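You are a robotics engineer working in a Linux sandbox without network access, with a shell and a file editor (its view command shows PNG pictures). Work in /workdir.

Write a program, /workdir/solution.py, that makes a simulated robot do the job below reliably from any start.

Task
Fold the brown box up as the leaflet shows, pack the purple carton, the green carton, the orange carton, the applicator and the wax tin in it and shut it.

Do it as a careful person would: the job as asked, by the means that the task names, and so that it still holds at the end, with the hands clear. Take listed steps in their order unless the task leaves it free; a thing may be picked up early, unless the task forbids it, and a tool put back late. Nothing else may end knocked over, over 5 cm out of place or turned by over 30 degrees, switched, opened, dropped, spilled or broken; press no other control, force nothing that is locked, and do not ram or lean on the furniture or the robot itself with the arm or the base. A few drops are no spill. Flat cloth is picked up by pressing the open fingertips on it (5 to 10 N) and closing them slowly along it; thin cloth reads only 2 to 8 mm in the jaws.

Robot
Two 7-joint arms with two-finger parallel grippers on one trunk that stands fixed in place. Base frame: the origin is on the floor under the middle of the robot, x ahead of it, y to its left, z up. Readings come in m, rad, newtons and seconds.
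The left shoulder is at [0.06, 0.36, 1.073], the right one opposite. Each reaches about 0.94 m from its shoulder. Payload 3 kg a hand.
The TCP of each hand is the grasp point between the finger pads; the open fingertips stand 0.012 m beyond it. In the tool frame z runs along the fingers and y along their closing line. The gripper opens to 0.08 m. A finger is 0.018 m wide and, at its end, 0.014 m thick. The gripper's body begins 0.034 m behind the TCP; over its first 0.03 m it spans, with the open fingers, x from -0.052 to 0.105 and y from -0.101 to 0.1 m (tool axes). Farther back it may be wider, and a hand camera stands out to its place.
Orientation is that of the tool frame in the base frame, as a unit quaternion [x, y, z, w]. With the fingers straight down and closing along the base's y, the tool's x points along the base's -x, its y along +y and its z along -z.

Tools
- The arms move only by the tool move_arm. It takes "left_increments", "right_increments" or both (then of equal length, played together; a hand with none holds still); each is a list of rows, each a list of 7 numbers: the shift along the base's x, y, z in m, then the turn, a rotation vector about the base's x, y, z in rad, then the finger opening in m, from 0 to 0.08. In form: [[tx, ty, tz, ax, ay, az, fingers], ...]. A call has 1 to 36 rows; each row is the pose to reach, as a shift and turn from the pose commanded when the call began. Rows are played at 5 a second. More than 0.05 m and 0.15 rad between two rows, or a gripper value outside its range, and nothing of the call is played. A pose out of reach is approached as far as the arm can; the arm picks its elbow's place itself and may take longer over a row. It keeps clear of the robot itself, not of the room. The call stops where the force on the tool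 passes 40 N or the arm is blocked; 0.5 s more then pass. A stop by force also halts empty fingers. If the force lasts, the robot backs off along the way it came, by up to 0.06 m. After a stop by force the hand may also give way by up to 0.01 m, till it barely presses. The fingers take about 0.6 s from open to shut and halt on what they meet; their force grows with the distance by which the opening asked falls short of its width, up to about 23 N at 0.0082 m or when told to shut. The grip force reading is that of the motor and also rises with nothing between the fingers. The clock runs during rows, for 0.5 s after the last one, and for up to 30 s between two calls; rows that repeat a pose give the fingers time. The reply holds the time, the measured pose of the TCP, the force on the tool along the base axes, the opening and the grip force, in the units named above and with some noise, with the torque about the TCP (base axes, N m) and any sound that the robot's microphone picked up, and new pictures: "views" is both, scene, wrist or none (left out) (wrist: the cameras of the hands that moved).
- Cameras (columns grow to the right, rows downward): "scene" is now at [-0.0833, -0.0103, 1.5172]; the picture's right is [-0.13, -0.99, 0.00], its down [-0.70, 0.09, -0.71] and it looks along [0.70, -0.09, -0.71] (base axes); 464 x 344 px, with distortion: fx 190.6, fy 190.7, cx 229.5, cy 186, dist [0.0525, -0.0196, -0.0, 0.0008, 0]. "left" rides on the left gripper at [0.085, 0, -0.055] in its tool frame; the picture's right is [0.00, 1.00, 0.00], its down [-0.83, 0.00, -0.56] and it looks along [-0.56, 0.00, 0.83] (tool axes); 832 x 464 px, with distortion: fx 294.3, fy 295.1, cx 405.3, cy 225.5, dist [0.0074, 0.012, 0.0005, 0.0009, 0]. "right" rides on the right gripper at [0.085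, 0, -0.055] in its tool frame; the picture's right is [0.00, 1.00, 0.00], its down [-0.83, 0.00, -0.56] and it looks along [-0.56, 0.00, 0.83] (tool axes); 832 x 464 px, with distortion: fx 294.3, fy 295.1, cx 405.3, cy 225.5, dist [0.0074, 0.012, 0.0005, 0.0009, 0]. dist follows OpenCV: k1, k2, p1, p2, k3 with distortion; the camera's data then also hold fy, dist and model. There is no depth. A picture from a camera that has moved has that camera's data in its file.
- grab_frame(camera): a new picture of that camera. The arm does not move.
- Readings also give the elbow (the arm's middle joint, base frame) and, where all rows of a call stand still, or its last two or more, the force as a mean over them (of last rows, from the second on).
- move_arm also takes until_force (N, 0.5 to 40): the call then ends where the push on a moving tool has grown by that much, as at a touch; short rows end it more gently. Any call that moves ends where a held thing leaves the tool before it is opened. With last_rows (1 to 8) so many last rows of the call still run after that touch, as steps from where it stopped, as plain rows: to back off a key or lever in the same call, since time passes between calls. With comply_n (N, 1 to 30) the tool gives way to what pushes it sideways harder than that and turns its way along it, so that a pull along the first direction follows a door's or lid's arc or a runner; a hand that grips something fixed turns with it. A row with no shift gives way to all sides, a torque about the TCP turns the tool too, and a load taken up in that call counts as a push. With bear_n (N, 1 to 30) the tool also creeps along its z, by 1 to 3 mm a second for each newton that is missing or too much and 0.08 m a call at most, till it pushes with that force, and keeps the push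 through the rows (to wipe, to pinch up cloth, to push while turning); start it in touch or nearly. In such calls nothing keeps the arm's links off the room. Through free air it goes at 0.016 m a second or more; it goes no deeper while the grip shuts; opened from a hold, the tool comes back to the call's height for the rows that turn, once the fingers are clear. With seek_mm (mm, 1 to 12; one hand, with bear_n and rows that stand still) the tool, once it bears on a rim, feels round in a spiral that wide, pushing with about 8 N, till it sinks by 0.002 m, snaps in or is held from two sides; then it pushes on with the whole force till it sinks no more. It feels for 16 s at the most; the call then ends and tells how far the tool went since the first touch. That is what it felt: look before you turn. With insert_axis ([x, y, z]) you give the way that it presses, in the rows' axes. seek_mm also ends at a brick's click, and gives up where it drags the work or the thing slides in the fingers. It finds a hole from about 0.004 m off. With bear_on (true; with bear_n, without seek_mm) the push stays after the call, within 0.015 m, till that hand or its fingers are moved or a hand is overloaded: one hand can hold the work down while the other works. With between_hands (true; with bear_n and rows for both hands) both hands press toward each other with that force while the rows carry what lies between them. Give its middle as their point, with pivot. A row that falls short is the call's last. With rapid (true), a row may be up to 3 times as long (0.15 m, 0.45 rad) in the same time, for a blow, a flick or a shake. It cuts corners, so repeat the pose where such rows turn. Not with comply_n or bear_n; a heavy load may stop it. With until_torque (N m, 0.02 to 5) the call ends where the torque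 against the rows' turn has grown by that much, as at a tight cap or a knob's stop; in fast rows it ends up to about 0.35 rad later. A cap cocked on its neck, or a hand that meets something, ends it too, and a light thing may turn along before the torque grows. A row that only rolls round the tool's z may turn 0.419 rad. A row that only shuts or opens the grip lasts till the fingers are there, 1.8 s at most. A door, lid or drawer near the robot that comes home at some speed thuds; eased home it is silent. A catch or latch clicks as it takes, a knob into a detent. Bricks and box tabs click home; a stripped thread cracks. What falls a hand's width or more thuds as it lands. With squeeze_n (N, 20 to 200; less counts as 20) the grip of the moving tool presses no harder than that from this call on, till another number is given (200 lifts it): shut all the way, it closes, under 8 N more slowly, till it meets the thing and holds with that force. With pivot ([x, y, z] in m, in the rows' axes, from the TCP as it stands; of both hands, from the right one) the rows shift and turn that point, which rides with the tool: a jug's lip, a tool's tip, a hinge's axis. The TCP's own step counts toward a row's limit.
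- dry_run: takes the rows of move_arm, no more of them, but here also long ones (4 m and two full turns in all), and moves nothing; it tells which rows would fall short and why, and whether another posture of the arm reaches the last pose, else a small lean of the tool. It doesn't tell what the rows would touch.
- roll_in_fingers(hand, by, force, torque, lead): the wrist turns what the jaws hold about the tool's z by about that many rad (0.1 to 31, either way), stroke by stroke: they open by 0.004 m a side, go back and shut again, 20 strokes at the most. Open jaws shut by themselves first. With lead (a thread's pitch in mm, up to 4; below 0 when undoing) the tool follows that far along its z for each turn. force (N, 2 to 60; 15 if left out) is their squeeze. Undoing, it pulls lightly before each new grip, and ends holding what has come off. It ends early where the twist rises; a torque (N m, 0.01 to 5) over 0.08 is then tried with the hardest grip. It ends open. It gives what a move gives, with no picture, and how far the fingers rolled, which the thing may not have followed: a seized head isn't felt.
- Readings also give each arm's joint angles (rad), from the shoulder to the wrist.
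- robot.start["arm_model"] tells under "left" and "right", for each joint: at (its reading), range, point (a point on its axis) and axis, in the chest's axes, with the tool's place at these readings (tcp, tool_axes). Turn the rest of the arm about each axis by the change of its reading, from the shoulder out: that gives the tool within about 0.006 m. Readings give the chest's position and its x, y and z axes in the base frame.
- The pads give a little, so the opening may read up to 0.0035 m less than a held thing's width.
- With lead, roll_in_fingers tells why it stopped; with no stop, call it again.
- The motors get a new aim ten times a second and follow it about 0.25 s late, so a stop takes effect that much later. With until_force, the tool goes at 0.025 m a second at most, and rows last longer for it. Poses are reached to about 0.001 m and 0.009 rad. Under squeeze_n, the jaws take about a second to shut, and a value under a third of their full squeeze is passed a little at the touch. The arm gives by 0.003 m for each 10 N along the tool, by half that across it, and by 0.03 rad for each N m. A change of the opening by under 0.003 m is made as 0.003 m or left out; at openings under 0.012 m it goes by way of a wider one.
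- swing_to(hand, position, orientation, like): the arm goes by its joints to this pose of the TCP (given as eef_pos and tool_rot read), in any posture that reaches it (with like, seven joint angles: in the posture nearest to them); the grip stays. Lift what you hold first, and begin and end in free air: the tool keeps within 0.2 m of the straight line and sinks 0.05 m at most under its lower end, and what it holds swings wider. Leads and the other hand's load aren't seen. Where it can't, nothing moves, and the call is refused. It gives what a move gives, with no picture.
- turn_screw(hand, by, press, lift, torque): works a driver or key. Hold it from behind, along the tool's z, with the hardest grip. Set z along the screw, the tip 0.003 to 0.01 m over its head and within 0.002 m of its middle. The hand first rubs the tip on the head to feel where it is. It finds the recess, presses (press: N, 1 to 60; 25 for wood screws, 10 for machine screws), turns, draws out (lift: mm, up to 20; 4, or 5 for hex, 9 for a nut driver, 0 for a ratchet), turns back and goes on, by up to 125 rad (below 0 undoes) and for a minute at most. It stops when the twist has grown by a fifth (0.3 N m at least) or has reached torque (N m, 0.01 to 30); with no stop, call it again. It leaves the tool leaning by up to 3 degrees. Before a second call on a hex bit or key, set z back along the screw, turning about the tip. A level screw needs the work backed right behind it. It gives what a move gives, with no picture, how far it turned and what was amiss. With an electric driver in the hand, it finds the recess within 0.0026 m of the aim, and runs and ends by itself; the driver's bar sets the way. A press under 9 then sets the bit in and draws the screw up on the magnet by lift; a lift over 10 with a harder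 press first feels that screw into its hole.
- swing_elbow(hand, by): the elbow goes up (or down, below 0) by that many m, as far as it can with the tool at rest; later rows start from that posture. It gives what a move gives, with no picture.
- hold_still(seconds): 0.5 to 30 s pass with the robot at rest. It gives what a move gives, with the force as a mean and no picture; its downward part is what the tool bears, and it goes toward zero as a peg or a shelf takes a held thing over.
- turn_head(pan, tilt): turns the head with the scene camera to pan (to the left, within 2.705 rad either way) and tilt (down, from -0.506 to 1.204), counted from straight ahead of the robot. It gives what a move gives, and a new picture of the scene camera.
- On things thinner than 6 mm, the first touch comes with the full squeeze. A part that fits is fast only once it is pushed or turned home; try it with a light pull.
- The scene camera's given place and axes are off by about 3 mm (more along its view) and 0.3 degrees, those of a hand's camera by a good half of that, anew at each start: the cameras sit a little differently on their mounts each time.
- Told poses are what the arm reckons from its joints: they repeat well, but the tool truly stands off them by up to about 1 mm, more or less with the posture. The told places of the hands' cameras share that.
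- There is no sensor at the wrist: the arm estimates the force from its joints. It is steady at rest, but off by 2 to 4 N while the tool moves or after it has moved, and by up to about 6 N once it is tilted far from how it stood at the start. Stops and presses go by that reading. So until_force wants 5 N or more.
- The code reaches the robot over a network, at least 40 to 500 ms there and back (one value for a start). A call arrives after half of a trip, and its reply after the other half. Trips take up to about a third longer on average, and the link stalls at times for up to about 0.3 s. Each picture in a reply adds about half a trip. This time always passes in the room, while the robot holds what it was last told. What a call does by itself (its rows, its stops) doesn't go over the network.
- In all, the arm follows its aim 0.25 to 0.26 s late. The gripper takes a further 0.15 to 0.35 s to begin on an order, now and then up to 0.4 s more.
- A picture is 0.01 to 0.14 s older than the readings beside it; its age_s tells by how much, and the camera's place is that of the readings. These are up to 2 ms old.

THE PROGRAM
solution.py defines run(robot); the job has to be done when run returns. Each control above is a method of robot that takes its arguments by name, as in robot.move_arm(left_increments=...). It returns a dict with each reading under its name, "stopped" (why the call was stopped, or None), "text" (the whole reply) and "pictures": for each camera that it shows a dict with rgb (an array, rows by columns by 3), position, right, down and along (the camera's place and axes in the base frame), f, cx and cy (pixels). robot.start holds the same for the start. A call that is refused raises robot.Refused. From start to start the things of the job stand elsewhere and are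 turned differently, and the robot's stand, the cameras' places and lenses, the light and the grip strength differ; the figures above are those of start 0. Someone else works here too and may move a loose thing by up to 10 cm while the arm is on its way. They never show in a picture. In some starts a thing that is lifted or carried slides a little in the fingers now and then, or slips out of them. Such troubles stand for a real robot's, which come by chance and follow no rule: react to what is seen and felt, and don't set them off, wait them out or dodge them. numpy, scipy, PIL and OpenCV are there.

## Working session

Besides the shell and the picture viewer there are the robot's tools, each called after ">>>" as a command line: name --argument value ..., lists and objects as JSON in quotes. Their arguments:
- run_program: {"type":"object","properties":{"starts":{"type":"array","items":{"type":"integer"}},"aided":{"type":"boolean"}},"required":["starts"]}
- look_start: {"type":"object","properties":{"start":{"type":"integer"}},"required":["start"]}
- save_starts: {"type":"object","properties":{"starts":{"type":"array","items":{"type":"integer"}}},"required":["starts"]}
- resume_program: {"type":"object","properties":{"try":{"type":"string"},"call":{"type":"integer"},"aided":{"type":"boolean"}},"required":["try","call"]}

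Start 0 reads:
time_s: 0.0
left_eef_pos: [0.5939, 0.2471, 1.0733]
left_tool_rot: [0.0, 1.0, 0.0, 0.0]
left_force: [0.0, 0.0, 0.0]
left_ft_torque: [0.0, 0.0, 0.0]
left_opening: 0.0799
left_gripper_force: 0.1
left_joint angles: [0.152, -0.005, 0.056, 2.07, 0.0, 1.079, 0.208]
left_elbow: [0.1389, 0.3427, 1.3891]
right_eef_pos: [0.497, -0.1983, 1.0406]
right_tool_rot: [0.0, 1.0, 0.0, 0.0]
right_force: [0.0, 0.0, 0.0]
right_ft_torque: [0.0, 0.0, 0.0]
right_opening: 0.0799
right_gripper_force: 0.1
right_joint angles: [0.23, -0.209, 0.12, 2.386, 0.031, 0.963, 0.332]
right_elbow: [0.072, -0.347, 1.3988]
chest position: [-0.0001, -0.0001, 1.0731]
chest axes: [[1.0, -0.0004, 0.0], [0.0004, 1.0, 0.0], [0.0, 0.0, 1.0]]
head pan, tilt: [-0.127, 0.784]
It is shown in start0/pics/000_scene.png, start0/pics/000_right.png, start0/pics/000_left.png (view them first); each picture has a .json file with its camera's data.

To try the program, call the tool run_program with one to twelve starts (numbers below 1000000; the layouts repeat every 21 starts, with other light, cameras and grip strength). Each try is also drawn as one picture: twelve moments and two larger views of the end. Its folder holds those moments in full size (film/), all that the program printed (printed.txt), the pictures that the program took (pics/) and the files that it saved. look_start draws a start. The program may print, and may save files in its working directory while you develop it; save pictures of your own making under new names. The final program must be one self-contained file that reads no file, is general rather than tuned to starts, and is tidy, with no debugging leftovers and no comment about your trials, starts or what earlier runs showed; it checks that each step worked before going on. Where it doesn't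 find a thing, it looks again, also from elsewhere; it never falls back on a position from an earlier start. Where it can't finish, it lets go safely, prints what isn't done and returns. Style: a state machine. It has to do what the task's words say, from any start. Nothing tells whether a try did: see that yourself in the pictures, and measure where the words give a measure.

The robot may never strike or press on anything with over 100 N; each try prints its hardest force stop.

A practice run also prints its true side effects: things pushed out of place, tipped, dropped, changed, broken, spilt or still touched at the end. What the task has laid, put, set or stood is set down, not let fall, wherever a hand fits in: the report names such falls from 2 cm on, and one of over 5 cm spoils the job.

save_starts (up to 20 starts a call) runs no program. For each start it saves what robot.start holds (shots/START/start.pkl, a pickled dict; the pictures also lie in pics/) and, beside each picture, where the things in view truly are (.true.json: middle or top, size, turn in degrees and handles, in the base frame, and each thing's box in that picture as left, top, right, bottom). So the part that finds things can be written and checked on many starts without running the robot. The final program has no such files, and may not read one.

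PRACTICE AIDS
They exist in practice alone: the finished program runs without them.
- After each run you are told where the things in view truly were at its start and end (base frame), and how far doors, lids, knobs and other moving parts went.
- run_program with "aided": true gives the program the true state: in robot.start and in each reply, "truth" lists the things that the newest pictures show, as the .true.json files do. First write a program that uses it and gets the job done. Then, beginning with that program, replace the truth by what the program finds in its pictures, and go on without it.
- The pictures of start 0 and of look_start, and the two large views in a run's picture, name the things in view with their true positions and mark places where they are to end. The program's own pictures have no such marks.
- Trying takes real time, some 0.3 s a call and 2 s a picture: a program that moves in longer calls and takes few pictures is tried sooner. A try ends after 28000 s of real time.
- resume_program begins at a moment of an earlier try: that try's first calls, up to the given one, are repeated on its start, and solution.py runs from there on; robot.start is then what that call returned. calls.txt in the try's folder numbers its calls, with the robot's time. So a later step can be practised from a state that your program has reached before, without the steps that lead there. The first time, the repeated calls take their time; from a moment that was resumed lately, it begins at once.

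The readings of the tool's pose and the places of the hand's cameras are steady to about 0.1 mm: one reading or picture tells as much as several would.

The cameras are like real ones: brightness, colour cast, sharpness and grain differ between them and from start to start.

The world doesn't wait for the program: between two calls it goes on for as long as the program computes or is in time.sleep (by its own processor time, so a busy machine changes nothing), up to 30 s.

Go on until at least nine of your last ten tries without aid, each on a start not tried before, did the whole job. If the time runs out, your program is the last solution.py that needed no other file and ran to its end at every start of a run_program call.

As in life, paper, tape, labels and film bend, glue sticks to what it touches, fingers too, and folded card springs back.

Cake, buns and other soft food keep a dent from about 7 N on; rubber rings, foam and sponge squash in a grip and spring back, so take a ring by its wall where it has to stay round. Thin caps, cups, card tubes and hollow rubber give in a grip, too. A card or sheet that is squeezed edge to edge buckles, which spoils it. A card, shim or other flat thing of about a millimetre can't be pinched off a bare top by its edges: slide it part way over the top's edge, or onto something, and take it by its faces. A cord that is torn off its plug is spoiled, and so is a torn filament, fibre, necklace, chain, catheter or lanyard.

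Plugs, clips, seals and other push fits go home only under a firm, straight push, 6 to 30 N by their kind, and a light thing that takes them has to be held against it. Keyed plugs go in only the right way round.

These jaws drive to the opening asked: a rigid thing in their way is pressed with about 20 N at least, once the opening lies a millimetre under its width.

```bash
cd /workdir; ls -laR . | head -50; nproc; free -g; python3 -c "import sys, numpy, scipy, cv2, PIL; print(sys.version, numpy.__version__, scipy.__version__, cv2.__version__)"
```

```text
.:
total 16
drwxr-xr-x  4 agent agent 4096 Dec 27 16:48 .
drwxr-xr-x 22 root  root  4096 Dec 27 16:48 ..
drwxr-xr-x  2 agent agent 4096 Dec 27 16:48 pics
drwxr-xr-x  3 agent agent 4096 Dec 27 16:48 start0

./pics:
total 8
drwxr-xr-x 2 agent agent 4096 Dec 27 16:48 .
drwxr-xr-x 4 agent agent 4096 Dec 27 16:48 ..

./start0:
total 12
drwxr-xr-x 3 agent agent 4096 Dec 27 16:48 .
drwxr-xr-x 4 agent agent 4096 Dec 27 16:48 ..
drwxr-xr-x 2 agent agent 4096 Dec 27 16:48 pics

./start0/pics:
total 1408
drwxr-xr-x 2 agent agent   4096 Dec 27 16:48 .
drwxr-xr-x 3 agent agent   4096 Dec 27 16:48 ..
-rw-r--r-- 1 agent agent    271 Jan  1  1970 000_left.json
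-rw-r--r-- 1 agent agent 601505 Jan  1  1970 000_left.png
-rw-r--r-- 1 agent agent    269 Jan  1  1970 000_right.json
-rw-r--r-- 1 agent agent 556988 Jan  1  1970 000_right.png
-rw-r--r-- 1 agent agent    277 Jan  1  1970 000_scene.json
-rw-r--r-- 1 agent agent 261690 Jan  1  1970 000_scene.png
2
               total        used        free      shared  buff/cache   available
Mem:               3           0           3           0           0           3
Swap:              0           0           0
3.13.15 (main, Aug  5 2026, 12:25:43) [GCC 15.3.0] 2.3.5 1.16.1 4.12.0
```

View /workdir/start0/pics/000_scene.png

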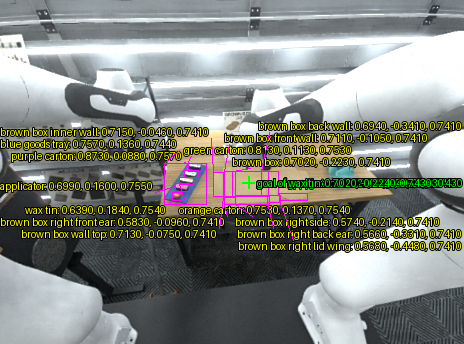

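View /workdir/start0/pics/000_right.png

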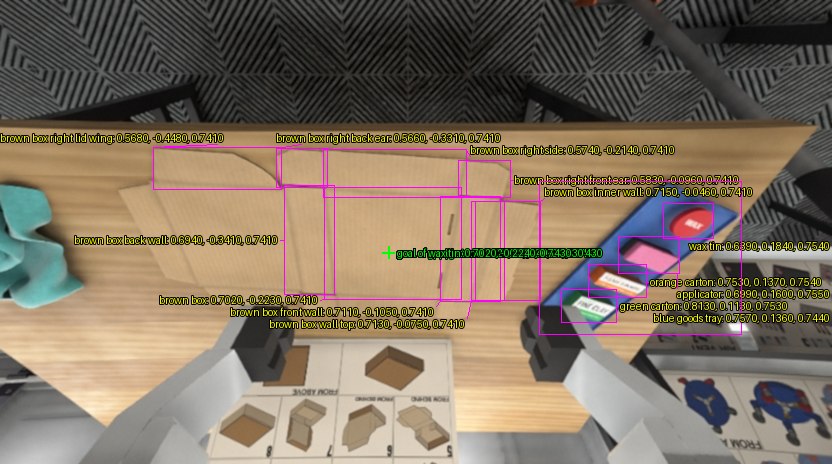

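View /workdir/start0/pics/000_left.png

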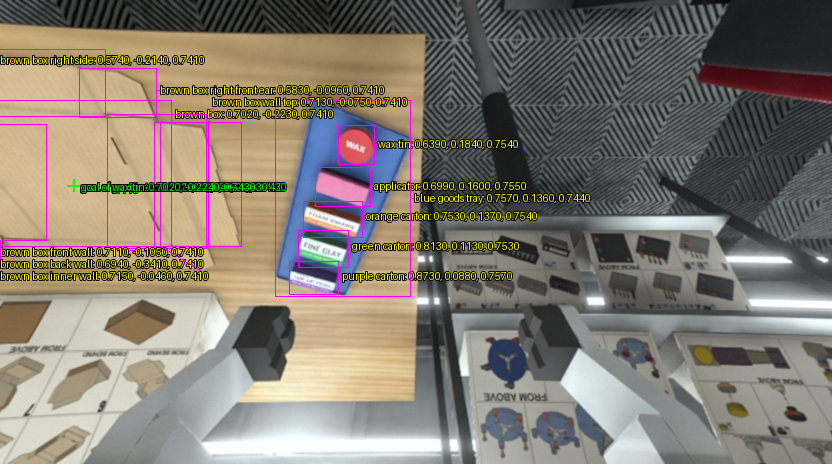

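```bash
cd /workdir; cat start0/pics/*.json
```

```text
{"position": [0.5096, 0.2471, 1.1283], "right": [0.0002, 1.0, -0.0001], "down": [0.827, -0.0002, 0.5622], "along": [0.5622, -0.0001, -0.827], "f": 294.3, "cx": 405.3, "cy": 225.5, "fy": 295.1, "dist": [0.0074, 0.012, 0.0005, 0.0009, 0], "model": "radial", "age_s": 0.032}{"position": [0.4117, -0.1981, 1.0946], "right": [-0.0004, 1.0, 0.0], "down": [0.8264, 0.0002, 0.5632], "along": [0.5632, 0.0002, -0.8264], "f": 294.3, "cx": 405.3, "cy": 225.5, "fy": 295.1, "dist": [0.0074, 0.012, 0.0005, 0.0009, 0], "model": "radial", "age_s": 0.034}{"position": [-0.0833, -0.0103, 1.5172], "right": [-0.1268, -0.9919, 0.0], "down": [-0.7004, 0.0895, -0.7081], "along": [0.7024, -0.0898, -0.7061], "f": 190.6, "cx": 229.5, "cy": 186.0, "fy": 190.7, "dist": [0.0525, -0.0196, -0.0, 0.0008, 0], "model": "radial", "age_s": 0.025}
```

>>> save_starts --starts '[0,1,2,3,4,5,6,7,8,9,10,11,12,13,14,15,16,17,18,19]'

```text
shots/0: start.pkl, pics/000_scene.true.json, pics/000_right.true.json, pics/000_left.true.json
shots/1: start.pkl, pics/000_scene.true.json, pics/000_right.true.json, pics/000_left.true.json
shots/2: start.pkl, pics/000_scene.true.json, pics/000_right.true.json, pics/000_left.true.json
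shots/3: start.pkl, pics/000_scene.true.json, pics/000_right.true.json, pics/000_left.true.json
shots/4: start.pkl, pics/000_scene.true.json, pics/000_right.true.json, pics/000_left.true.json
shots/5: start.pkl, pics/000_scene.true.json, pics/000_right.true.json, pics/000_left.true.json
shots/6: start.pkl, pics/000_scene.true.json, pics/000_right.true.json, pics/000_left.true.json
shots/7: start.pkl, pics/000_scene.true.json, pics/000_right.true.json, pics/000_left.true.json
shots/8: start.pkl, pics/000_scene.true.json, pics/000_right.true.json, pics/000_left.true.json
shots/9: start.pkl, pics/000_scene.true.json, pics/000_right.true.json, pics/000_left.true.json
shots/10: start.pkl, pics/000_scene.true.json, pics/000_right.true.json, pics/000_left.true.json
shots/11: start.pkl, pics/000_scene.true.json, pics/000_right.true.json, pics/000_left.true.json
shots/12: start.pkl, pics/000_scene.true.json, pics/000_right.true.json, pics/000_left.true.json
shots/13: start.pkl, pics/000_scene.true.json, pics/000_right.true.json, pics/000_left.true.json
shots/14: start.pkl, pics/000_scene.true.json, pics/000_right.true.json, pics/000_left.true.json
shots/15: start.pkl, pics/000_scene.true.json, pics/000_right.true.json, pics/000_left.true.json
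shots/16: start.pkl, pics/000_scene.true.json, pics/000_right.true.json, pics/000_left.true.json
shots/17: start.pkl, pics/000_scene.true.json, pics/000_right.true.json, pics/000_left.true.json
shots/18: start.pkl, pics/000_scene.true.json, pics/000_right.true.json, pics/000_left.true.json
shots/19: start.pkl, pics/000_scene.true.json, pics/000_right.true.json, pics/000_left.true.json
```

>>> look_start --start 1

```text
time_s: 0.0
left_eef_pos: [0.5465, 0.2174, 1.0598]
left_tool_rot: [-0.001, 1.0, -0.001, -0.001]
left_force: [0.0, 0.0, 0.0]
left_ft_torque: [0.0, 0.0, 0.0]
left_opening: 0.08
left_gripper_force: 0.0
left_joint angles: [0.164, -0.11, 0.117, 2.225, 0.016, 1.026, 0.274]
left_elbow: [0.1051, 0.343, 1.396]
right_eef_pos: [0.5336, -0.2108, 1.0497]
right_tool_rot: [0.001, 1.0, 0.0, 0.0]
right_force: [0.0, 0.0, 0.0]
right_ft_torque: [0.0, 0.0, 0.0]
right_opening: 0.08
right_gripper_force: 0.0
right_joint angles: [0.202, -0.127, 0.101, 2.274, 0.016, 0.995, 0.293]
right_elbow: [0.0989, -0.344, 1.3969]
chest position: [0.0, 0.0001, 1.0731]
chest axes: [[1.0, -0.0004, 0.0], [0.0004, 1.0, 0.0], [0.0, 0.0, 1.0]]
head pan, tilt: [-0.154, 0.777]
pictures: runs/002_start1/pics/000_scene.png, runs/002_start1/pics/000_right.png, runs/002_start1/pics/000_left.png
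```

```bash
cd /workdir; ls shots/0 shots/0/pics; cat shots/0/pics/000_scene.true.json; echo; cat shots/0/pics/000_right.true.json | head -c 1500; python3 - <<'E'
import pickle
d=pickle.load(open('shots/0/start.pkl','rb'))
for k,v in d.items():
    if k=='pictures':
        for c,p in v.items():
            print(c,{a:(b if a!='rgb' else b.shape) for a,b in p.items()})
    else: print(k,v)
E
```

```text
shots/0:
pics
start.pkl

shots/0/pics:
000_left.json
000_left.png
000_left.true.json
000_right.json
000_right.png
000_right.true.json
000_scene.json
000_scene.png
000_scene.true.json
{"time_s": 0.0, "things": [{"name": "brown box", "centre": [0.702, -0.223, 0.741], "size": [0.203, 0.183, 0.003], "yaw": 176.0, "tilt": 0, "foot_top_z": [0.74, 0.743], "box": [232, 171, 268, 196]}, {"name": "purple carton", "centre": [0.873, 0.088, 0.757], "size": [0.075, 0.028, 0.026], "yaw": 68.0, "tilt": 0, "foot_top_z": [0.744, 0.77], "box": [188, 163, 201, 171]}, {"name": "brown box inside", "top": [0.702, -0.224, 0.743], "size": [0.176, 0.146], "yaw": 176.0}, {"name": "green carton", "centre": [0.813, 0.113, 0.753], "size": [0.07, 0.04, 0.018], "yaw": 68.0, "tilt": 0, "foot_top_z": [0.744, 0.762], "box": [184, 170, 198, 177]}, {"name": "orange carton", "centre": [0.753, 0.137, 0.754], "size": [0.08, 0.026, 0.02], "yaw": 68.0, "tilt": 0, "foot_top_z": [0.744, 0.764], "box": [179, 177, 193, 184]}, {"name": "applicator", "centre": [0.699, 0.16, 0.755], "size": [0.07, 0.032, 0.022], "yaw": 68.0, "tilt": 0, "foot_top_z": [0.744, 0.766], "box": [175, 183, 189, 191]}, {"name": "wax tin", "centre": [0.639, 0.184, 0.754], "size": [0.046, 0.044, 0.02], "yaw": 68.0, "tilt": 0, "foot_top_z": [0.744, 0.764], "box": [172, 192, 181, 200]}, {"name": "brown box right side", "centre": [0.574, -0.214, 0.741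], "moves": "turns", "axis": [0.07, 1.0, 0.0], "pivot": [0.601, -0.215, 0.741], "now": 0.0, "shut_open": [90.0, 0.0], "box": [235, 195, 269, 204]}, {"name": "brown box right front ear", "centre": [0.583, -0.096, 0.741], "handles": [[0.589, -0.074, 0.741]], "moves": "turns", "axis": [1.0, -0.07, 0.0], "pivot": [0.58, -0.126, 0.741], "now": -0.0, "shut_open": [90.0, 0.0], "box": [224, 196, 235, 204]}, {"name": "brown box right back ear", "centre": [0.566, -0.331, 0.741], "handles": [[0.569, -0.354, 0.741]], "moves": "turns", "axis": [-1.0, 0.07, 0.0], "pivot": [0.568, -0.302, 0.741], "now": 0.0, "shut_open": [90.0, 0.0], "box": [267, 195, 280, 202]}, {"name": "brown box front wall", "centre": [0.711, -0.105, 0.741], "moves": "turns", "axis": [1.0, -0.07, 0.0], "pivot": [0.709, -0.131, 0.741], "now": -0.0, "shut_open": [90.0, 0.0], "box": [224, 171, 235, 197]}, {"name": "brown box back wall", "centre": [0.694, -0.341, 0.741], "moves": "turns", "axis": [-1.0, 0.07, 0.0], "pivot": [0.696, -0.314, 0.741], "now": -0.0, "shut_open": [90.0, 0.0], "box": [261, 171, 278, 195]}, {"name": "blue goods tray", "centre": [0.757, 0.136, 0.744], "size": [0.13, 0.32, 0.009], "yaw": 68.0, "tilt": 0, "foot_top_z": [0.74, 0.749], "box": [164, 163, 206, 204]}, {"name": "brown box wall top", "centre": [0.713, -0.075, 0.741], "moves": "turns", "axis": [1.0, -0.07, 0.0], "pivot": [0.713, -0.078, 0.741], "now": -0.0, "shut_open": [90.0, 0.0], "box": [223, 172, 224, 196]}, {"name": "brown box right lid wing", "centre": [0.568, -0.448, 0.741], "handles": [[0.551, -0.46, 0.741]], "moves": "turns", "axis": [0.07, 1.0, 0.0], "pivot": [0.589, -0.447, 0.741], "now": 0.0, "shut_open": [90.0, 0.0], "box": [279, 193, 307, 200]}, {"name": "brown box inner wall", "centre": [0.715, -0.046, 0.741], "handles": [[0.716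, -0.027, 0.741]], "moves": "turns", "axis": [1.0, -0.07, 0.0], "pivot": [0.713, -0.072, 0.741], "now": -0.0, "shut_open": [90.0, 0.0], "box": [213, 172, 224, 196]}]}
{"time_s": 0.0, "things": [{"name": "brown box", "centre": [0.702, -0.223, 0.741], "size": [0.203, 0.183, 0.003], "yaw": 176.0, "tilt": 0, "foot_top_z": [0.74, 0.743], "box": [324, 187, 461, 299]}, {"name": "purple carton", "centre": [0.873, 0.088, 0.757], "size": [0.075, 0.028, 0.026], "yaw": 68.0, "tilt": 0, "foot_top_z": [0.744, 0.77]}, {"name": "brown box inside", "top": [0.702, -0.224, 0.743], "size": [0.176, 0.146], "yaw": 176.0}, {"name": "green carton", "centre": [0.813, 0.113, 0.753], "size": [0.07, 0.04, 0.018], "yaw": 68.0, "tilt": 0, "foot_top_z": [0.744, 0.762], "box": [561, 289, 616, 322]}, {"name": "orange carton", "centre": [0.753, 0.137, 0.754], "size": [0.08, 0.026, 0.02], "yaw": 68.0, "tilt": 0, "foot_top_z": [0.744, 0.764], "box": [588, 264, 646, 297]}, {"name": "applicator", "centre": [0.699, 0.16, 0.755], "size": [0.07, 0.032, 0.022], "yaw": 68.0, "tilt": 0, "foot_top_z": [0.744, 0.766], "box": [618, 236, 679, 273]}, {"name": "wax tin", "centre": [0.639, 0.184, 0.754], "size": [0.046, 0.044, 0.02], "yaw": 68.0, "tilt": 0, "foot_top_z": [0.744, 0.764], "box": [663, 203, 713, 238]}, {"name": "brown box right side", "centre": [0.574, -0.214, 0.741], "moves": "turns", "axis": [0.07, 1.0, 0.0], "pivot": [0.601, -0.215, 0.741], "now": 0.0, "shut_open": [90.0, 0.0], "box": [323, 149, 466, 197]}, {"name": "brown box right front ear", "centre": [0.583, -0.096, 0.741], "handles": [[0.589, -0.074, 0.741]], "moves": "turns", "axis": [1.0, -0.07, 0.0], "pivot": [0.58stopped None
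text time_s: 0.0
left_eef_pos: [0.5939, 0.2471, 1.0733]
left_tool_rot: [0.0, 1.0, 0.0, 0.0]
left_force: [0.0, 0.0, 0.0]
left_ft_torque: [0.0, 0.0, 0.0]
left_opening: 0.0799
left_gripper_force: 0.1
left_joint angles: [0.152, -0.005, 0.056, 2.07, 0.0, 1.079, 0.208]
left_elbow: [0.1389, 0.3427, 1.3891]
right_eef_pos: [0.497, -0.1983, 1.0406]
right_tool_rot: [0.0, 1.0, 0.0, 0.0]
right_force: [0.0, 0.0, 0.0]
right_ft_torque: [0.0, 0.0, 0.0]
right_opening: 0.0799
right_gripper_force: 0.1
right_joint angles: [0.23, -0.209, 0.12, 2.386, 0.031, 0.963, 0.332]
right_elbow: [0.072, -0.347, 1.3988]
chest position: [-0.0001, -0.0001, 1.0731]
chest axes: [[1.0, -0.0004, 0.0], [0.0004, 1.0, 0.0], [0.0, 0.0, 1.0]]
head pan, tilt: [-0.127, 0.784]
time_s 0.0
left_eef_pos [0.5939, 0.2471, 1.0733]
left_tool_rot [0.0, 1.0, 0.0, 0.0]
left_force [0.0, 0.0, 0.0]
left_ft_torque [0.0, 0.0, 0.0]
left_opening 0.0799
left_gripper_force 0.1
left_joint angles [0.152, -0.005, 0.056, 2.07, 0.0, 1.079, 0.208]
left_elbow [0.1389, 0.3427, 1.3891]
right_eef_pos [0.497, -0.1983, 1.0406]
right_tool_rot [0.0, 1.0, 0.0, 0.0]
right_force [0.0, 0.0, 0.0]
right_ft_torque [0.0, 0.0, 0.0]
right_opening 0.0799
right_gripper_force 0.1
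right_joint angles [0.23, -0.209, 0.12, 2.386, 0.031, 0.963, 0.332]
right_elbow [0.072, -0.347, 1.3988]
chest position [-0.0001, -0.0001, 1.0731]
chest axes [[1.0, -0.0004, 0.0], [0.0004, 1.0, 0.0], [0.0, 0.0, 1.0]]
head pan, tilt [-0.127, 0.784]
scene {'position': array([-0.0833, -0.0103,  1.5172]), 'right': array([-0.1268, -0.9919,  0.    ]), 'down': array([-0.7004,  0.0895, -0.7081]), 'along': array([ 0.7024, -0.0898, -0.7061]), 'f': 190.6, 'cx': 229.5, 'cy': 186.0, 'fy': 190.7, 'dist': array([ 0.0525, -0.0196, -0.    ,  0.0008,  0.    ]), 'model': 'radial', 'age_s': 0.025, 'rgb': (344, 464, 3)}
right {'position': array([ 0.4117, -0.1981,  1.0946]), 'right': array([-4.e-04,  1.e+00,  0.e+00]), 'down': array([8.264e-01, 2.000e-04, 5.632e-01]), 'along': array([ 5.632e-01,  2.000e-04, -8.264e-01]), 'f': 294.3, 'cx': 405.3, 'cy': 225.5, 'fy': 295.1, 'dist': array([0.0074, 0.012 , 0.0005, 0.0009, 0.    ]), 'model': 'radial', 'age_s': 0.034, 'rgb': (464, 832, 3)}
left {'position': array([0.5096, 0.2471, 1.1283]), 'right': array([ 2.e-04,  1.e+00, -1.e-04]), 'down': array([ 8.270e-01, -2.000e-04,  5.622e-01]), 'along': array([ 5.622e-01, -1.000e-04, -8.270e-01]), 'f': 294.3, 'cx': 405.3, 'cy': 225.5, 'fy': 295.1, 'dist': array([0.0074, 0.012 , 0.0005, 0.0009, 0.    ]), 'model': 'radial', 'age_s': 0.032, 'rgb': (464, 832, 3)}
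arm_model {'left': {'at': [0.15115, -0.00611, 0.05672, 2.07014, 0.00052, 1.07844, 0.20717], 'range': [[-2.86234, 2.86234], [-1.72788, 1.72788], [-2.86234, 2.86234], [0.10472, 3.03687], [-2.86234, 2.86234], [-0.57596, 3.12414], [-3.64774, 2.07694]], 'point': [[0.06, 0.36, 0.0], [0.06, 0.36, 0.0], [0.0581, 0.3603, 0.316], [0.1388, 0.3433, 0.3165], [0.508, 0.2655, 0.2073], [0.508, 0.2655, 0.2073], [0.594, 0.2473, 0.1003]], 'axis': [[0.0, 0.0, -1.0], [0.1506, 0.9886, 0.0], [0.006, -0.0009, -1.0], [0.2063, 0.9785, 0.0003], [-0.8619, 0.1816, 0.4735], [0.2061, 0.9785, -0.0002], [0.0008, 0.0, 1.0]], 'slides': [False, False, False, False, False, False, False], 'tcp': [0.5939, 0.2473, 0.0003], 'tool_axes': [[-1.0, 0.0004, 0.0008], [0.0004, 1.0, 0.0], [-0.0008, 0.0, -1.0]]}, 'right': {'at': [0.23038, -0.20909, 0.1206, 2.38604, 0.03072, 0.96307, 0.33074], 'range': [[-2.86234, 2.86234], [-1.72788, 1.72788], [-2.86234, 2.86234], [0.10472, 3.03687], [-2.86234, 2.86234], [-0.57596, 3.12414], [-3.64774, 2.07694]], 'point': [[0.06, -0.36, 0.0], [0.06, -0.36, 0.0], [-0.0038, -0.375, 0.3091], [0.0719, -0.347, 0.3261], [0.4138, -0.2268, 0.1746], [0.4138, -0.2268, 0.1746], [0.497, -0.1982, 0.0677]], 'axis': [[0.0, 0.0, 1.0], [-0.2283, 0.9736, 0.0], [-0.202, -0.0474, 0.9782], [-0.3413, 0.9396, -0.025], [0.7765, 0.2669, -0.5708], [-0.3249, 0.9458, 0.0003], [0.0001, 0.0003, -1.0]], 'slides': [False, False, False, False, False, False, False], 'tcp': [0.497, -0.1982, -0.0323], 'tool_axes': [[-1.0, -0.0001, -0.0001], [-0.0001, 1.0, 0.0003], [0.0001, 0.0003, -1.0]]}}
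```

View /workdir/shots/0/pics/000_right.png

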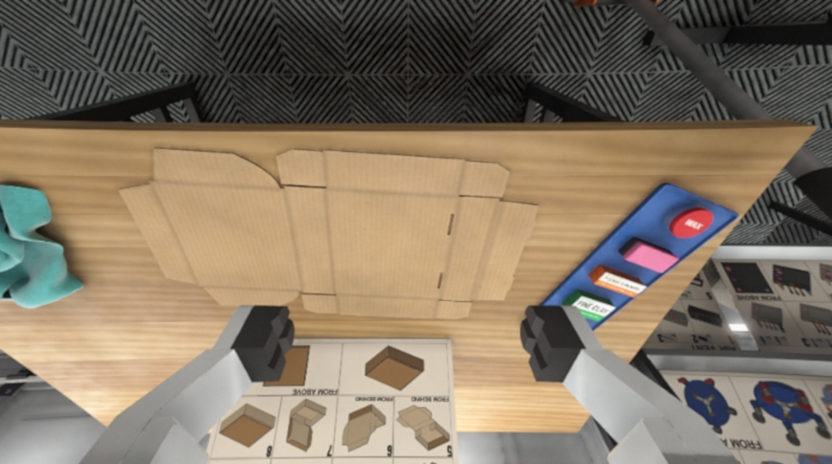

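```bash
cd /workdir; python3 - <<'E'
import json,glob
for s in range(20):
    T={}
    for c in ['scene','right','left']:
        for t in json.load(open(f'shots/{s}/pics/000_{c}.true.json'))['things']:
            T[t['name']]=t
    print('==',s, len(T))
    for n in ['brown box','brown box inside','blue goods tray','purple carton','green carton','orange carton','applicator','wax tin']:
        if n in T:
            t=T[n]; print('  ',n,t.get('centre',t.get('top')),t['size'],t['yaw'])
    print('   ',[n for n in T if not n.startswith('brown') and n not in ['blue goods tray','purple carton','green carton','orange carton','applicator','wax tin']])
E
```

```text
== 0 16
   brown box [0.702, -0.223, 0.741] [0.203, 0.183, 0.003] 176.0
   brown box inside [0.702, -0.224, 0.743] [0.176, 0.146] 176.0
   blue goods tray [0.757, 0.136, 0.744] [0.13, 0.32, 0.009] 68.0
   purple carton [0.873, 0.088, 0.757] [0.075, 0.028, 0.026] 68.0
   green carton [0.813, 0.113, 0.753] [0.07, 0.04, 0.018] 68.0
   orange carton [0.753, 0.137, 0.754] [0.08, 0.026, 0.02] 68.0
   applicator [0.699, 0.16, 0.755] [0.07, 0.032, 0.022] 68.0
   wax tin [0.639, 0.184, 0.754] [0.046, 0.044, 0.02] 68.0
    []
== 1 16
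   brown box [0.668, -0.23, 0.741] [0.203, 0.183, 0.003] 160.0
   brown box inside [0.668, -0.232, 0.743] [0.176, 0.146] 160.0
   blue goods tray [0.713, 0.099, 0.744] [0.13, 0.32, 0.009] -87.0
   purple carton [0.588, 0.091, 0.757] [0.075, 0.028, 0.026] -87.0
   green carton [0.653, 0.095, 0.753] [0.07, 0.04, 0.018] -87.0
   orange carton [0.717, 0.099, 0.754] [0.08, 0.026, 0.02] -87.0
   applicator [0.776, 0.102, 0.755] [0.07, 0.032, 0.022] -87.0
   wax tin [0.841, 0.106, 0.754] [0.046, 0.044, 0.02] -87.0
    []
== 2 16
   brown box [0.669, -0.187, 0.741] [0.203, 0.183, 0.003] 168.0
   brown box inside [0.668, -0.189, 0.743] [0.176, 0.146] 168.0
   blue goods tray [0.737, 0.162, 0.744] [0.13, 0.32, 0.009] -107.0
   purple carton [0.617, 0.2, 0.757] [0.075, 0.028, 0.026] -107.0
   green carton [0.679, 0.18, 0.753] [0.07, 0.04, 0.018] -107.0
   orange carton [0.74, 0.161, 0.754] [0.08, 0.026, 0.02] -107.0
   applicator [0.797, 0.144, 0.755] [0.07, 0.032, 0.022] -107.0
   wax tin [0.859, 0.124, 0.754] [0.046, 0.044, 0.02] -107.0
    []
== 3 16
   brown box [0.728, -0.317, 0.741] [0.203, 0.183, 0.003] -173.0
   brown box inside [0.728, -0.319, 0.743] [0.176, 0.146] -173.0
   blue goods tray [0.756, 0.084, 0.744] [0.13, 0.32, 0.009] 130.0
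   purple carton [0.851, 0.165, 0.757] [0.075, 0.028, 0.026] 130.0
   green carton [0.801, 0.123, 0.753] [0.07, 0.04, 0.018] 130.0
   orange carton [0.753, 0.081, 0.754] [0.08, 0.026, 0.02] 130.0
   applicator [0.708, 0.043, 0.755] [0.07, 0.032, 0.022] 130.0
   wax tin [0.658, 0.001, 0.754] [0.046, 0.044, 0.02] 130.0
    []
== 4 16
   brown box [0.723, -0.262, 0.741] [0.203, 0.183, 0.003] -178.0
   brown box inside [0.723, -0.264, 0.743] [0.176, 0.146] -178.0
   blue goods tray [0.758, 0.043, 0.744] [0.13, 0.32, 0.009] -91.0
   purple carton [0.633, 0.044, 0.757] [0.075, 0.028, 0.026] -91.0
   green carton [0.698, 0.044, 0.753] [0.07, 0.04, 0.018] -91.0
   orange carton [0.762, 0.043, 0.754] [0.08, 0.026, 0.02] -91.0
   applicator [0.821, 0.043, 0.755] [0.07, 0.032, 0.022] -91.0
   wax tin [0.886, 0.042, 0.754] [0.046, 0.044, 0.02] -91.0
    []
== 5 16
   brown box [0.728, -0.324, 0.741] [0.203, 0.183, 0.003] 170.0
   brown box inside [0.728, -0.326, 0.743] [0.176, 0.146] 170.0
   blue goods tray [0.748, 0.02, 0.744] [0.13, 0.32, 0.009] -76.0
   purple carton [0.627, -0.011, 0.757] [0.075, 0.028, 0.026] -76.0
   green carton [0.69, 0.005, 0.753] [0.07, 0.04, 0.018] -76.0
   orange carton [0.752, 0.021, 0.754] [0.08, 0.026, 0.02] -76.0
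   applicator [0.809, 0.035, 0.755] [0.07, 0.032, 0.022] -76.0
   wax tin [0.872, 0.051, 0.754] [0.046, 0.044, 0.02] -76.0
    []
== 6 16
   brown box [0.703, -0.117, 0.741] [0.203, 0.183, 0.003] -164.0
   brown box inside [0.703, -0.118, 0.743] [0.176, 0.146] -164.0
   blue goods tray [0.728, 0.179, 0.744] [0.13, 0.32, 0.009] 107.0
   purple carton [0.848, 0.216, 0.757] [0.075, 0.028, 0.026] 107.0
   green carton [0.786, 0.197, 0.753] [0.07, 0.04, 0.018] 107.0
   orange carton [0.724, 0.178, 0.754] [0.08, 0.026, 0.02] 107.0
   applicator [0.668, 0.161, 0.755] [0.07, 0.032, 0.022] 107.0
   wax tin [0.606, 0.142, 0.754] [0.046, 0.044, 0.02] 107.0
    []
== 7 16
   brown box [0.719, -0.225, 0.741] [0.203, 0.183, 0.003] -180.0
   brown box inside [0.719, -0.226, 0.743] [0.176, 0.146] -180.0
   blue goods tray [0.755, 0.174, 0.744] [0.13, 0.32, 0.009] 58.0
   purple carton [0.861, 0.108, 0.757] [0.075, 0.028, 0.026] 58.0
   green carton [0.806, 0.143, 0.753] [0.07, 0.04, 0.018] 58.0
   orange carton [0.752, 0.177, 0.754] [0.08, 0.026, 0.02] 58.0
   applicator [0.702, 0.208, 0.755] [0.07, 0.032, 0.022] 58.0
   wax tin [0.647, 0.243, 0.754] [0.046, 0.044, 0.02] 58.0
    []
== 8 16
   brown box [0.679, -0.132, 0.741] [0.203, 0.183, 0.003] 171.0
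   brown box inside [0.679, -0.134, 0.743] [0.176, 0.146] 171.0
   purple carton [0.687, 0.262, 0.757] [0.075, 0.028, 0.026] -98.0
   green carton [0.751, 0.253, 0.753] [0.07, 0.04, 0.018] -98.0
   orange carton [0.814, 0.243, 0.754] [0.08, 0.026, 0.02] -98.0
   applicator [0.873, 0.235, 0.755] [0.07, 0.032, 0.022] -98.0
   wax tin [0.937, 0.225, 0.754] [0.046, 0.044, 0.02] -98.0
    []
== 9 16
   brown box [0.683, -0.227, 0.741] [0.203, 0.183, 0.003] -171.0
   brown box inside [0.683, -0.229, 0.743] [0.176, 0.146] -171.0
   blue goods tray [0.71, 0.08, 0.744] [0.13, 0.32, 0.009] -85.0
   purple carton [0.586, 0.068, 0.757] [0.075, 0.028, 0.026] -85.0
   green carton [0.65, 0.074, 0.753] [0.07, 0.04, 0.018] -85.0
   orange carton [0.714, 0.08, 0.754] [0.08, 0.026, 0.02] -85.0
   applicator [0.773, 0.086, 0.755] [0.07, 0.032, 0.022] -85.0
   wax tin [0.838, 0.092, 0.754] [0.046, 0.044, 0.02] -85.0
    []
== 10 16
   brown box [0.669, -0.189, 0.741] [0.203, 0.183, 0.003] 159.0
   brown box inside [0.668, -0.191, 0.743] [0.176, 0.146] 159.0
   blue goods tray [0.808, 0.175, 0.744] [0.13, 0.32, 0.009] -77.0
   purple carton [0.686, 0.147, 0.757] [0.075, 0.028, 0.026] -77.0
   green carton [0.749, 0.161, 0.753] [0.07, 0.04, 0.018] -77.0
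   orange carton [0.812, 0.175, 0.754] [0.08, 0.026, 0.02] -77.0
   applicator [0.869, 0.189, 0.755] [0.07, 0.032, 0.022] -77.0
   wax tin [0.932, 0.203, 0.754] [0.046, 0.044, 0.02] -77.0
    []
== 11 16
   brown box [0.697, -0.196, 0.741] [0.203, 0.183, 0.003] 165.0
   brown box inside [0.697, -0.198, 0.743] [0.176, 0.146] 165.0
   blue goods tray [0.713, 0.187, 0.744] [0.13, 0.32, 0.009] -102.0
   purple carton [0.591, 0.213, 0.757] [0.075, 0.028, 0.026] -102.0
   green carton [0.654, 0.199, 0.753] [0.07, 0.04, 0.018] -102.0
   orange carton [0.717, 0.186, 0.754] [0.08, 0.026, 0.02] -102.0
   applicator [0.775, 0.173, 0.755] [0.07, 0.032, 0.022] -102.0
   wax tin [0.838, 0.16, 0.754] [0.046, 0.044, 0.02] -102.0
    []
== 12 16
   brown box [0.678, -0.055, 0.741] [0.203, 0.183, 0.003] -178.0
   brown box inside [0.678, -0.057, 0.743] [0.176, 0.146] -178.0
   purple carton [0.589, 0.243, 0.757] [0.075, 0.028, 0.026] -92.0
   green carton [0.653, 0.241, 0.753] [0.07, 0.04, 0.018] -92.0
   orange carton [0.717, 0.238, 0.754] [0.08, 0.026, 0.02] -92.0
   applicator [0.776, 0.236, 0.755] [0.07, 0.032, 0.022] -92.0
   wax tin [0.841, 0.233, 0.754] [0.046, 0.044, 0.02] -92.0
    []
== 13 16
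   brown box [0.676, -0.224, 0.741] [0.203, 0.183, 0.003] -173.0
   brown box inside [0.676, -0.226, 0.743] [0.176, 0.146] -173.0
   purple carton [0.589, 0.235, 0.757] [0.075, 0.028, 0.026] -115.0
   green carton [0.648, 0.207, 0.753] [0.07, 0.04, 0.018] -115.0
   orange carton [0.705, 0.18, 0.754] [0.08, 0.026, 0.02] -115.0
   applicator [0.759, 0.155, 0.755] [0.07, 0.032, 0.022] -115.0
   wax tin [0.818, 0.127, 0.754] [0.046, 0.044, 0.02] -115.0
    []
== 14 16
   brown box [0.697, -0.247, 0.741] [0.203, 0.183, 0.003] 157.0
   brown box inside [0.696, -0.249, 0.743] [0.176, 0.146] 157.0
   blue goods tray [0.75, 0.131, 0.744] [0.13, 0.32, 0.009] -85.0
   purple carton [0.625, 0.119, 0.757] [0.075, 0.028, 0.026] -85.0
   green carton [0.69, 0.125, 0.753] [0.07, 0.04, 0.018] -85.0
   orange carton [0.754, 0.131, 0.754] [0.08, 0.026, 0.02] -85.0
   applicator [0.812, 0.137, 0.755] [0.07, 0.032, 0.022] -85.0
   wax tin [0.877, 0.143, 0.754] [0.046, 0.044, 0.02] -85.0
    []
== 15 16
   brown box [0.701, -0.225, 0.741] [0.203, 0.183, 0.003] 178.0
   brown box inside [0.7, -0.227, 0.743] [0.176, 0.146] 178.0
   blue goods tray [0.713, 0.077, 0.744] [0.13, 0.32, 0.009] -84.0
   purple carton [0.589, 0.064, 0.757] [0.075, 0.028, 0.026] -84.0
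   green carton [0.653, 0.07, 0.753] [0.07, 0.04, 0.018] -84.0
   orange carton [0.717, 0.077, 0.754] [0.08, 0.026, 0.02] -84.0
   applicator [0.776, 0.083, 0.755] [0.07, 0.032, 0.022] -84.0
   wax tin [0.84, 0.09, 0.754] [0.046, 0.044, 0.02] -84.0
    []
== 16 16
   brown box [0.71, -0.213, 0.741] [0.203, 0.183, 0.003] 158.0
   brown box inside [0.71, -0.214, 0.743] [0.176, 0.146] 158.0
   blue goods tray [0.715, 0.106, 0.744] [0.13, 0.32, 0.009] -82.0
   purple carton [0.591, 0.09, 0.757] [0.075, 0.028, 0.026] -82.0
   green carton [0.655, 0.098, 0.753] [0.07, 0.04, 0.018] -82.0
   orange carton [0.719, 0.107, 0.754] [0.08, 0.026, 0.02] -82.0
   applicator [0.777, 0.115, 0.755] [0.07, 0.032, 0.022] -82.0
   wax tin [0.842, 0.123, 0.754] [0.046, 0.044, 0.02] -82.0
    []
== 17 16
   brown box [0.667, -0.159, 0.741] [0.203, 0.183, 0.003] 168.0
   brown box inside [0.667, -0.16, 0.743] [0.176, 0.146] 168.0
   blue goods tray [0.712, 0.125, 0.744] [0.13, 0.32, 0.009] -92.0
   purple carton [0.587, 0.13, 0.757] [0.075, 0.028, 0.026] -92.0
   green carton [0.652, 0.127, 0.753] [0.07, 0.04, 0.018] -92.0
   orange carton [0.716, 0.125, 0.754] [0.08, 0.026, 0.02] -92.0
   applicator [0.775, 0.122, 0.755] [0.07, 0.032, 0.022] -92.0
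   wax tin [0.84, 0.12, 0.754] [0.046, 0.044, 0.02] -92.0
    []
== 18 16
   brown box [0.691, -0.232, 0.741] [0.203, 0.183, 0.003] -175.0
   brown box inside [0.691, -0.233, 0.743] [0.176, 0.146] -175.0
   blue goods tray [0.703, 0.123, 0.744] [0.13, 0.32, 0.009] -86.0
   purple carton [0.578, 0.115, 0.757] [0.075, 0.028, 0.026] -86.0
   green carton [0.643, 0.119, 0.753] [0.07, 0.04, 0.018] -86.0
   orange carton [0.707, 0.123, 0.754] [0.08, 0.026, 0.02] -86.0
   applicator [0.766, 0.127, 0.755] [0.07, 0.032, 0.022] -86.0
   wax tin [0.831, 0.131, 0.754] [0.046, 0.044, 0.02] -86.0
    []
== 19 16
   brown box [0.714, -0.244, 0.741] [0.203, 0.183, 0.003] -178.0
   brown box inside [0.714, -0.246, 0.743] [0.176, 0.146] -178.0
   blue goods tray [0.692, 0.164, 0.744] [0.13, 0.32, 0.009] -55.0
   purple carton [0.589, 0.093, 0.757] [0.075, 0.028, 0.026] -55.0
   green carton [0.643, 0.13, 0.753] [0.07, 0.04, 0.018] -55.0
   orange carton [0.695, 0.166, 0.754] [0.08, 0.026, 0.02] -55.0
   applicator [0.744, 0.2, 0.755] [0.07, 0.032, 0.022] -55.0
   wax tin [0.797, 0.237, 0.754] [0.046, 0.044, 0.02] -55.0
    []
```

```bash
cd /workdir; mkdir -p tmp; python3 - <<'E'
from PIL import Image
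for k,c in enumerate(['scene','right']):
    ims=[Image.open(f'shots/{s}/pics/000_{c}.png') for s in range(20)]
    w,h=ims[0].size
    if c=='right': ims=[i.resize((w*6//10,h*6//10)) for i in ims]; w,h=ims[0].size
    M=Image.new('RGB',(w*4,h*5))
    for i,m in enumerate(ims): M.paste(m,((i%4)*w,(i//4)*h))
    M.save(f'tmp/all_{c}.png')
E
```

```text
(no output)
```

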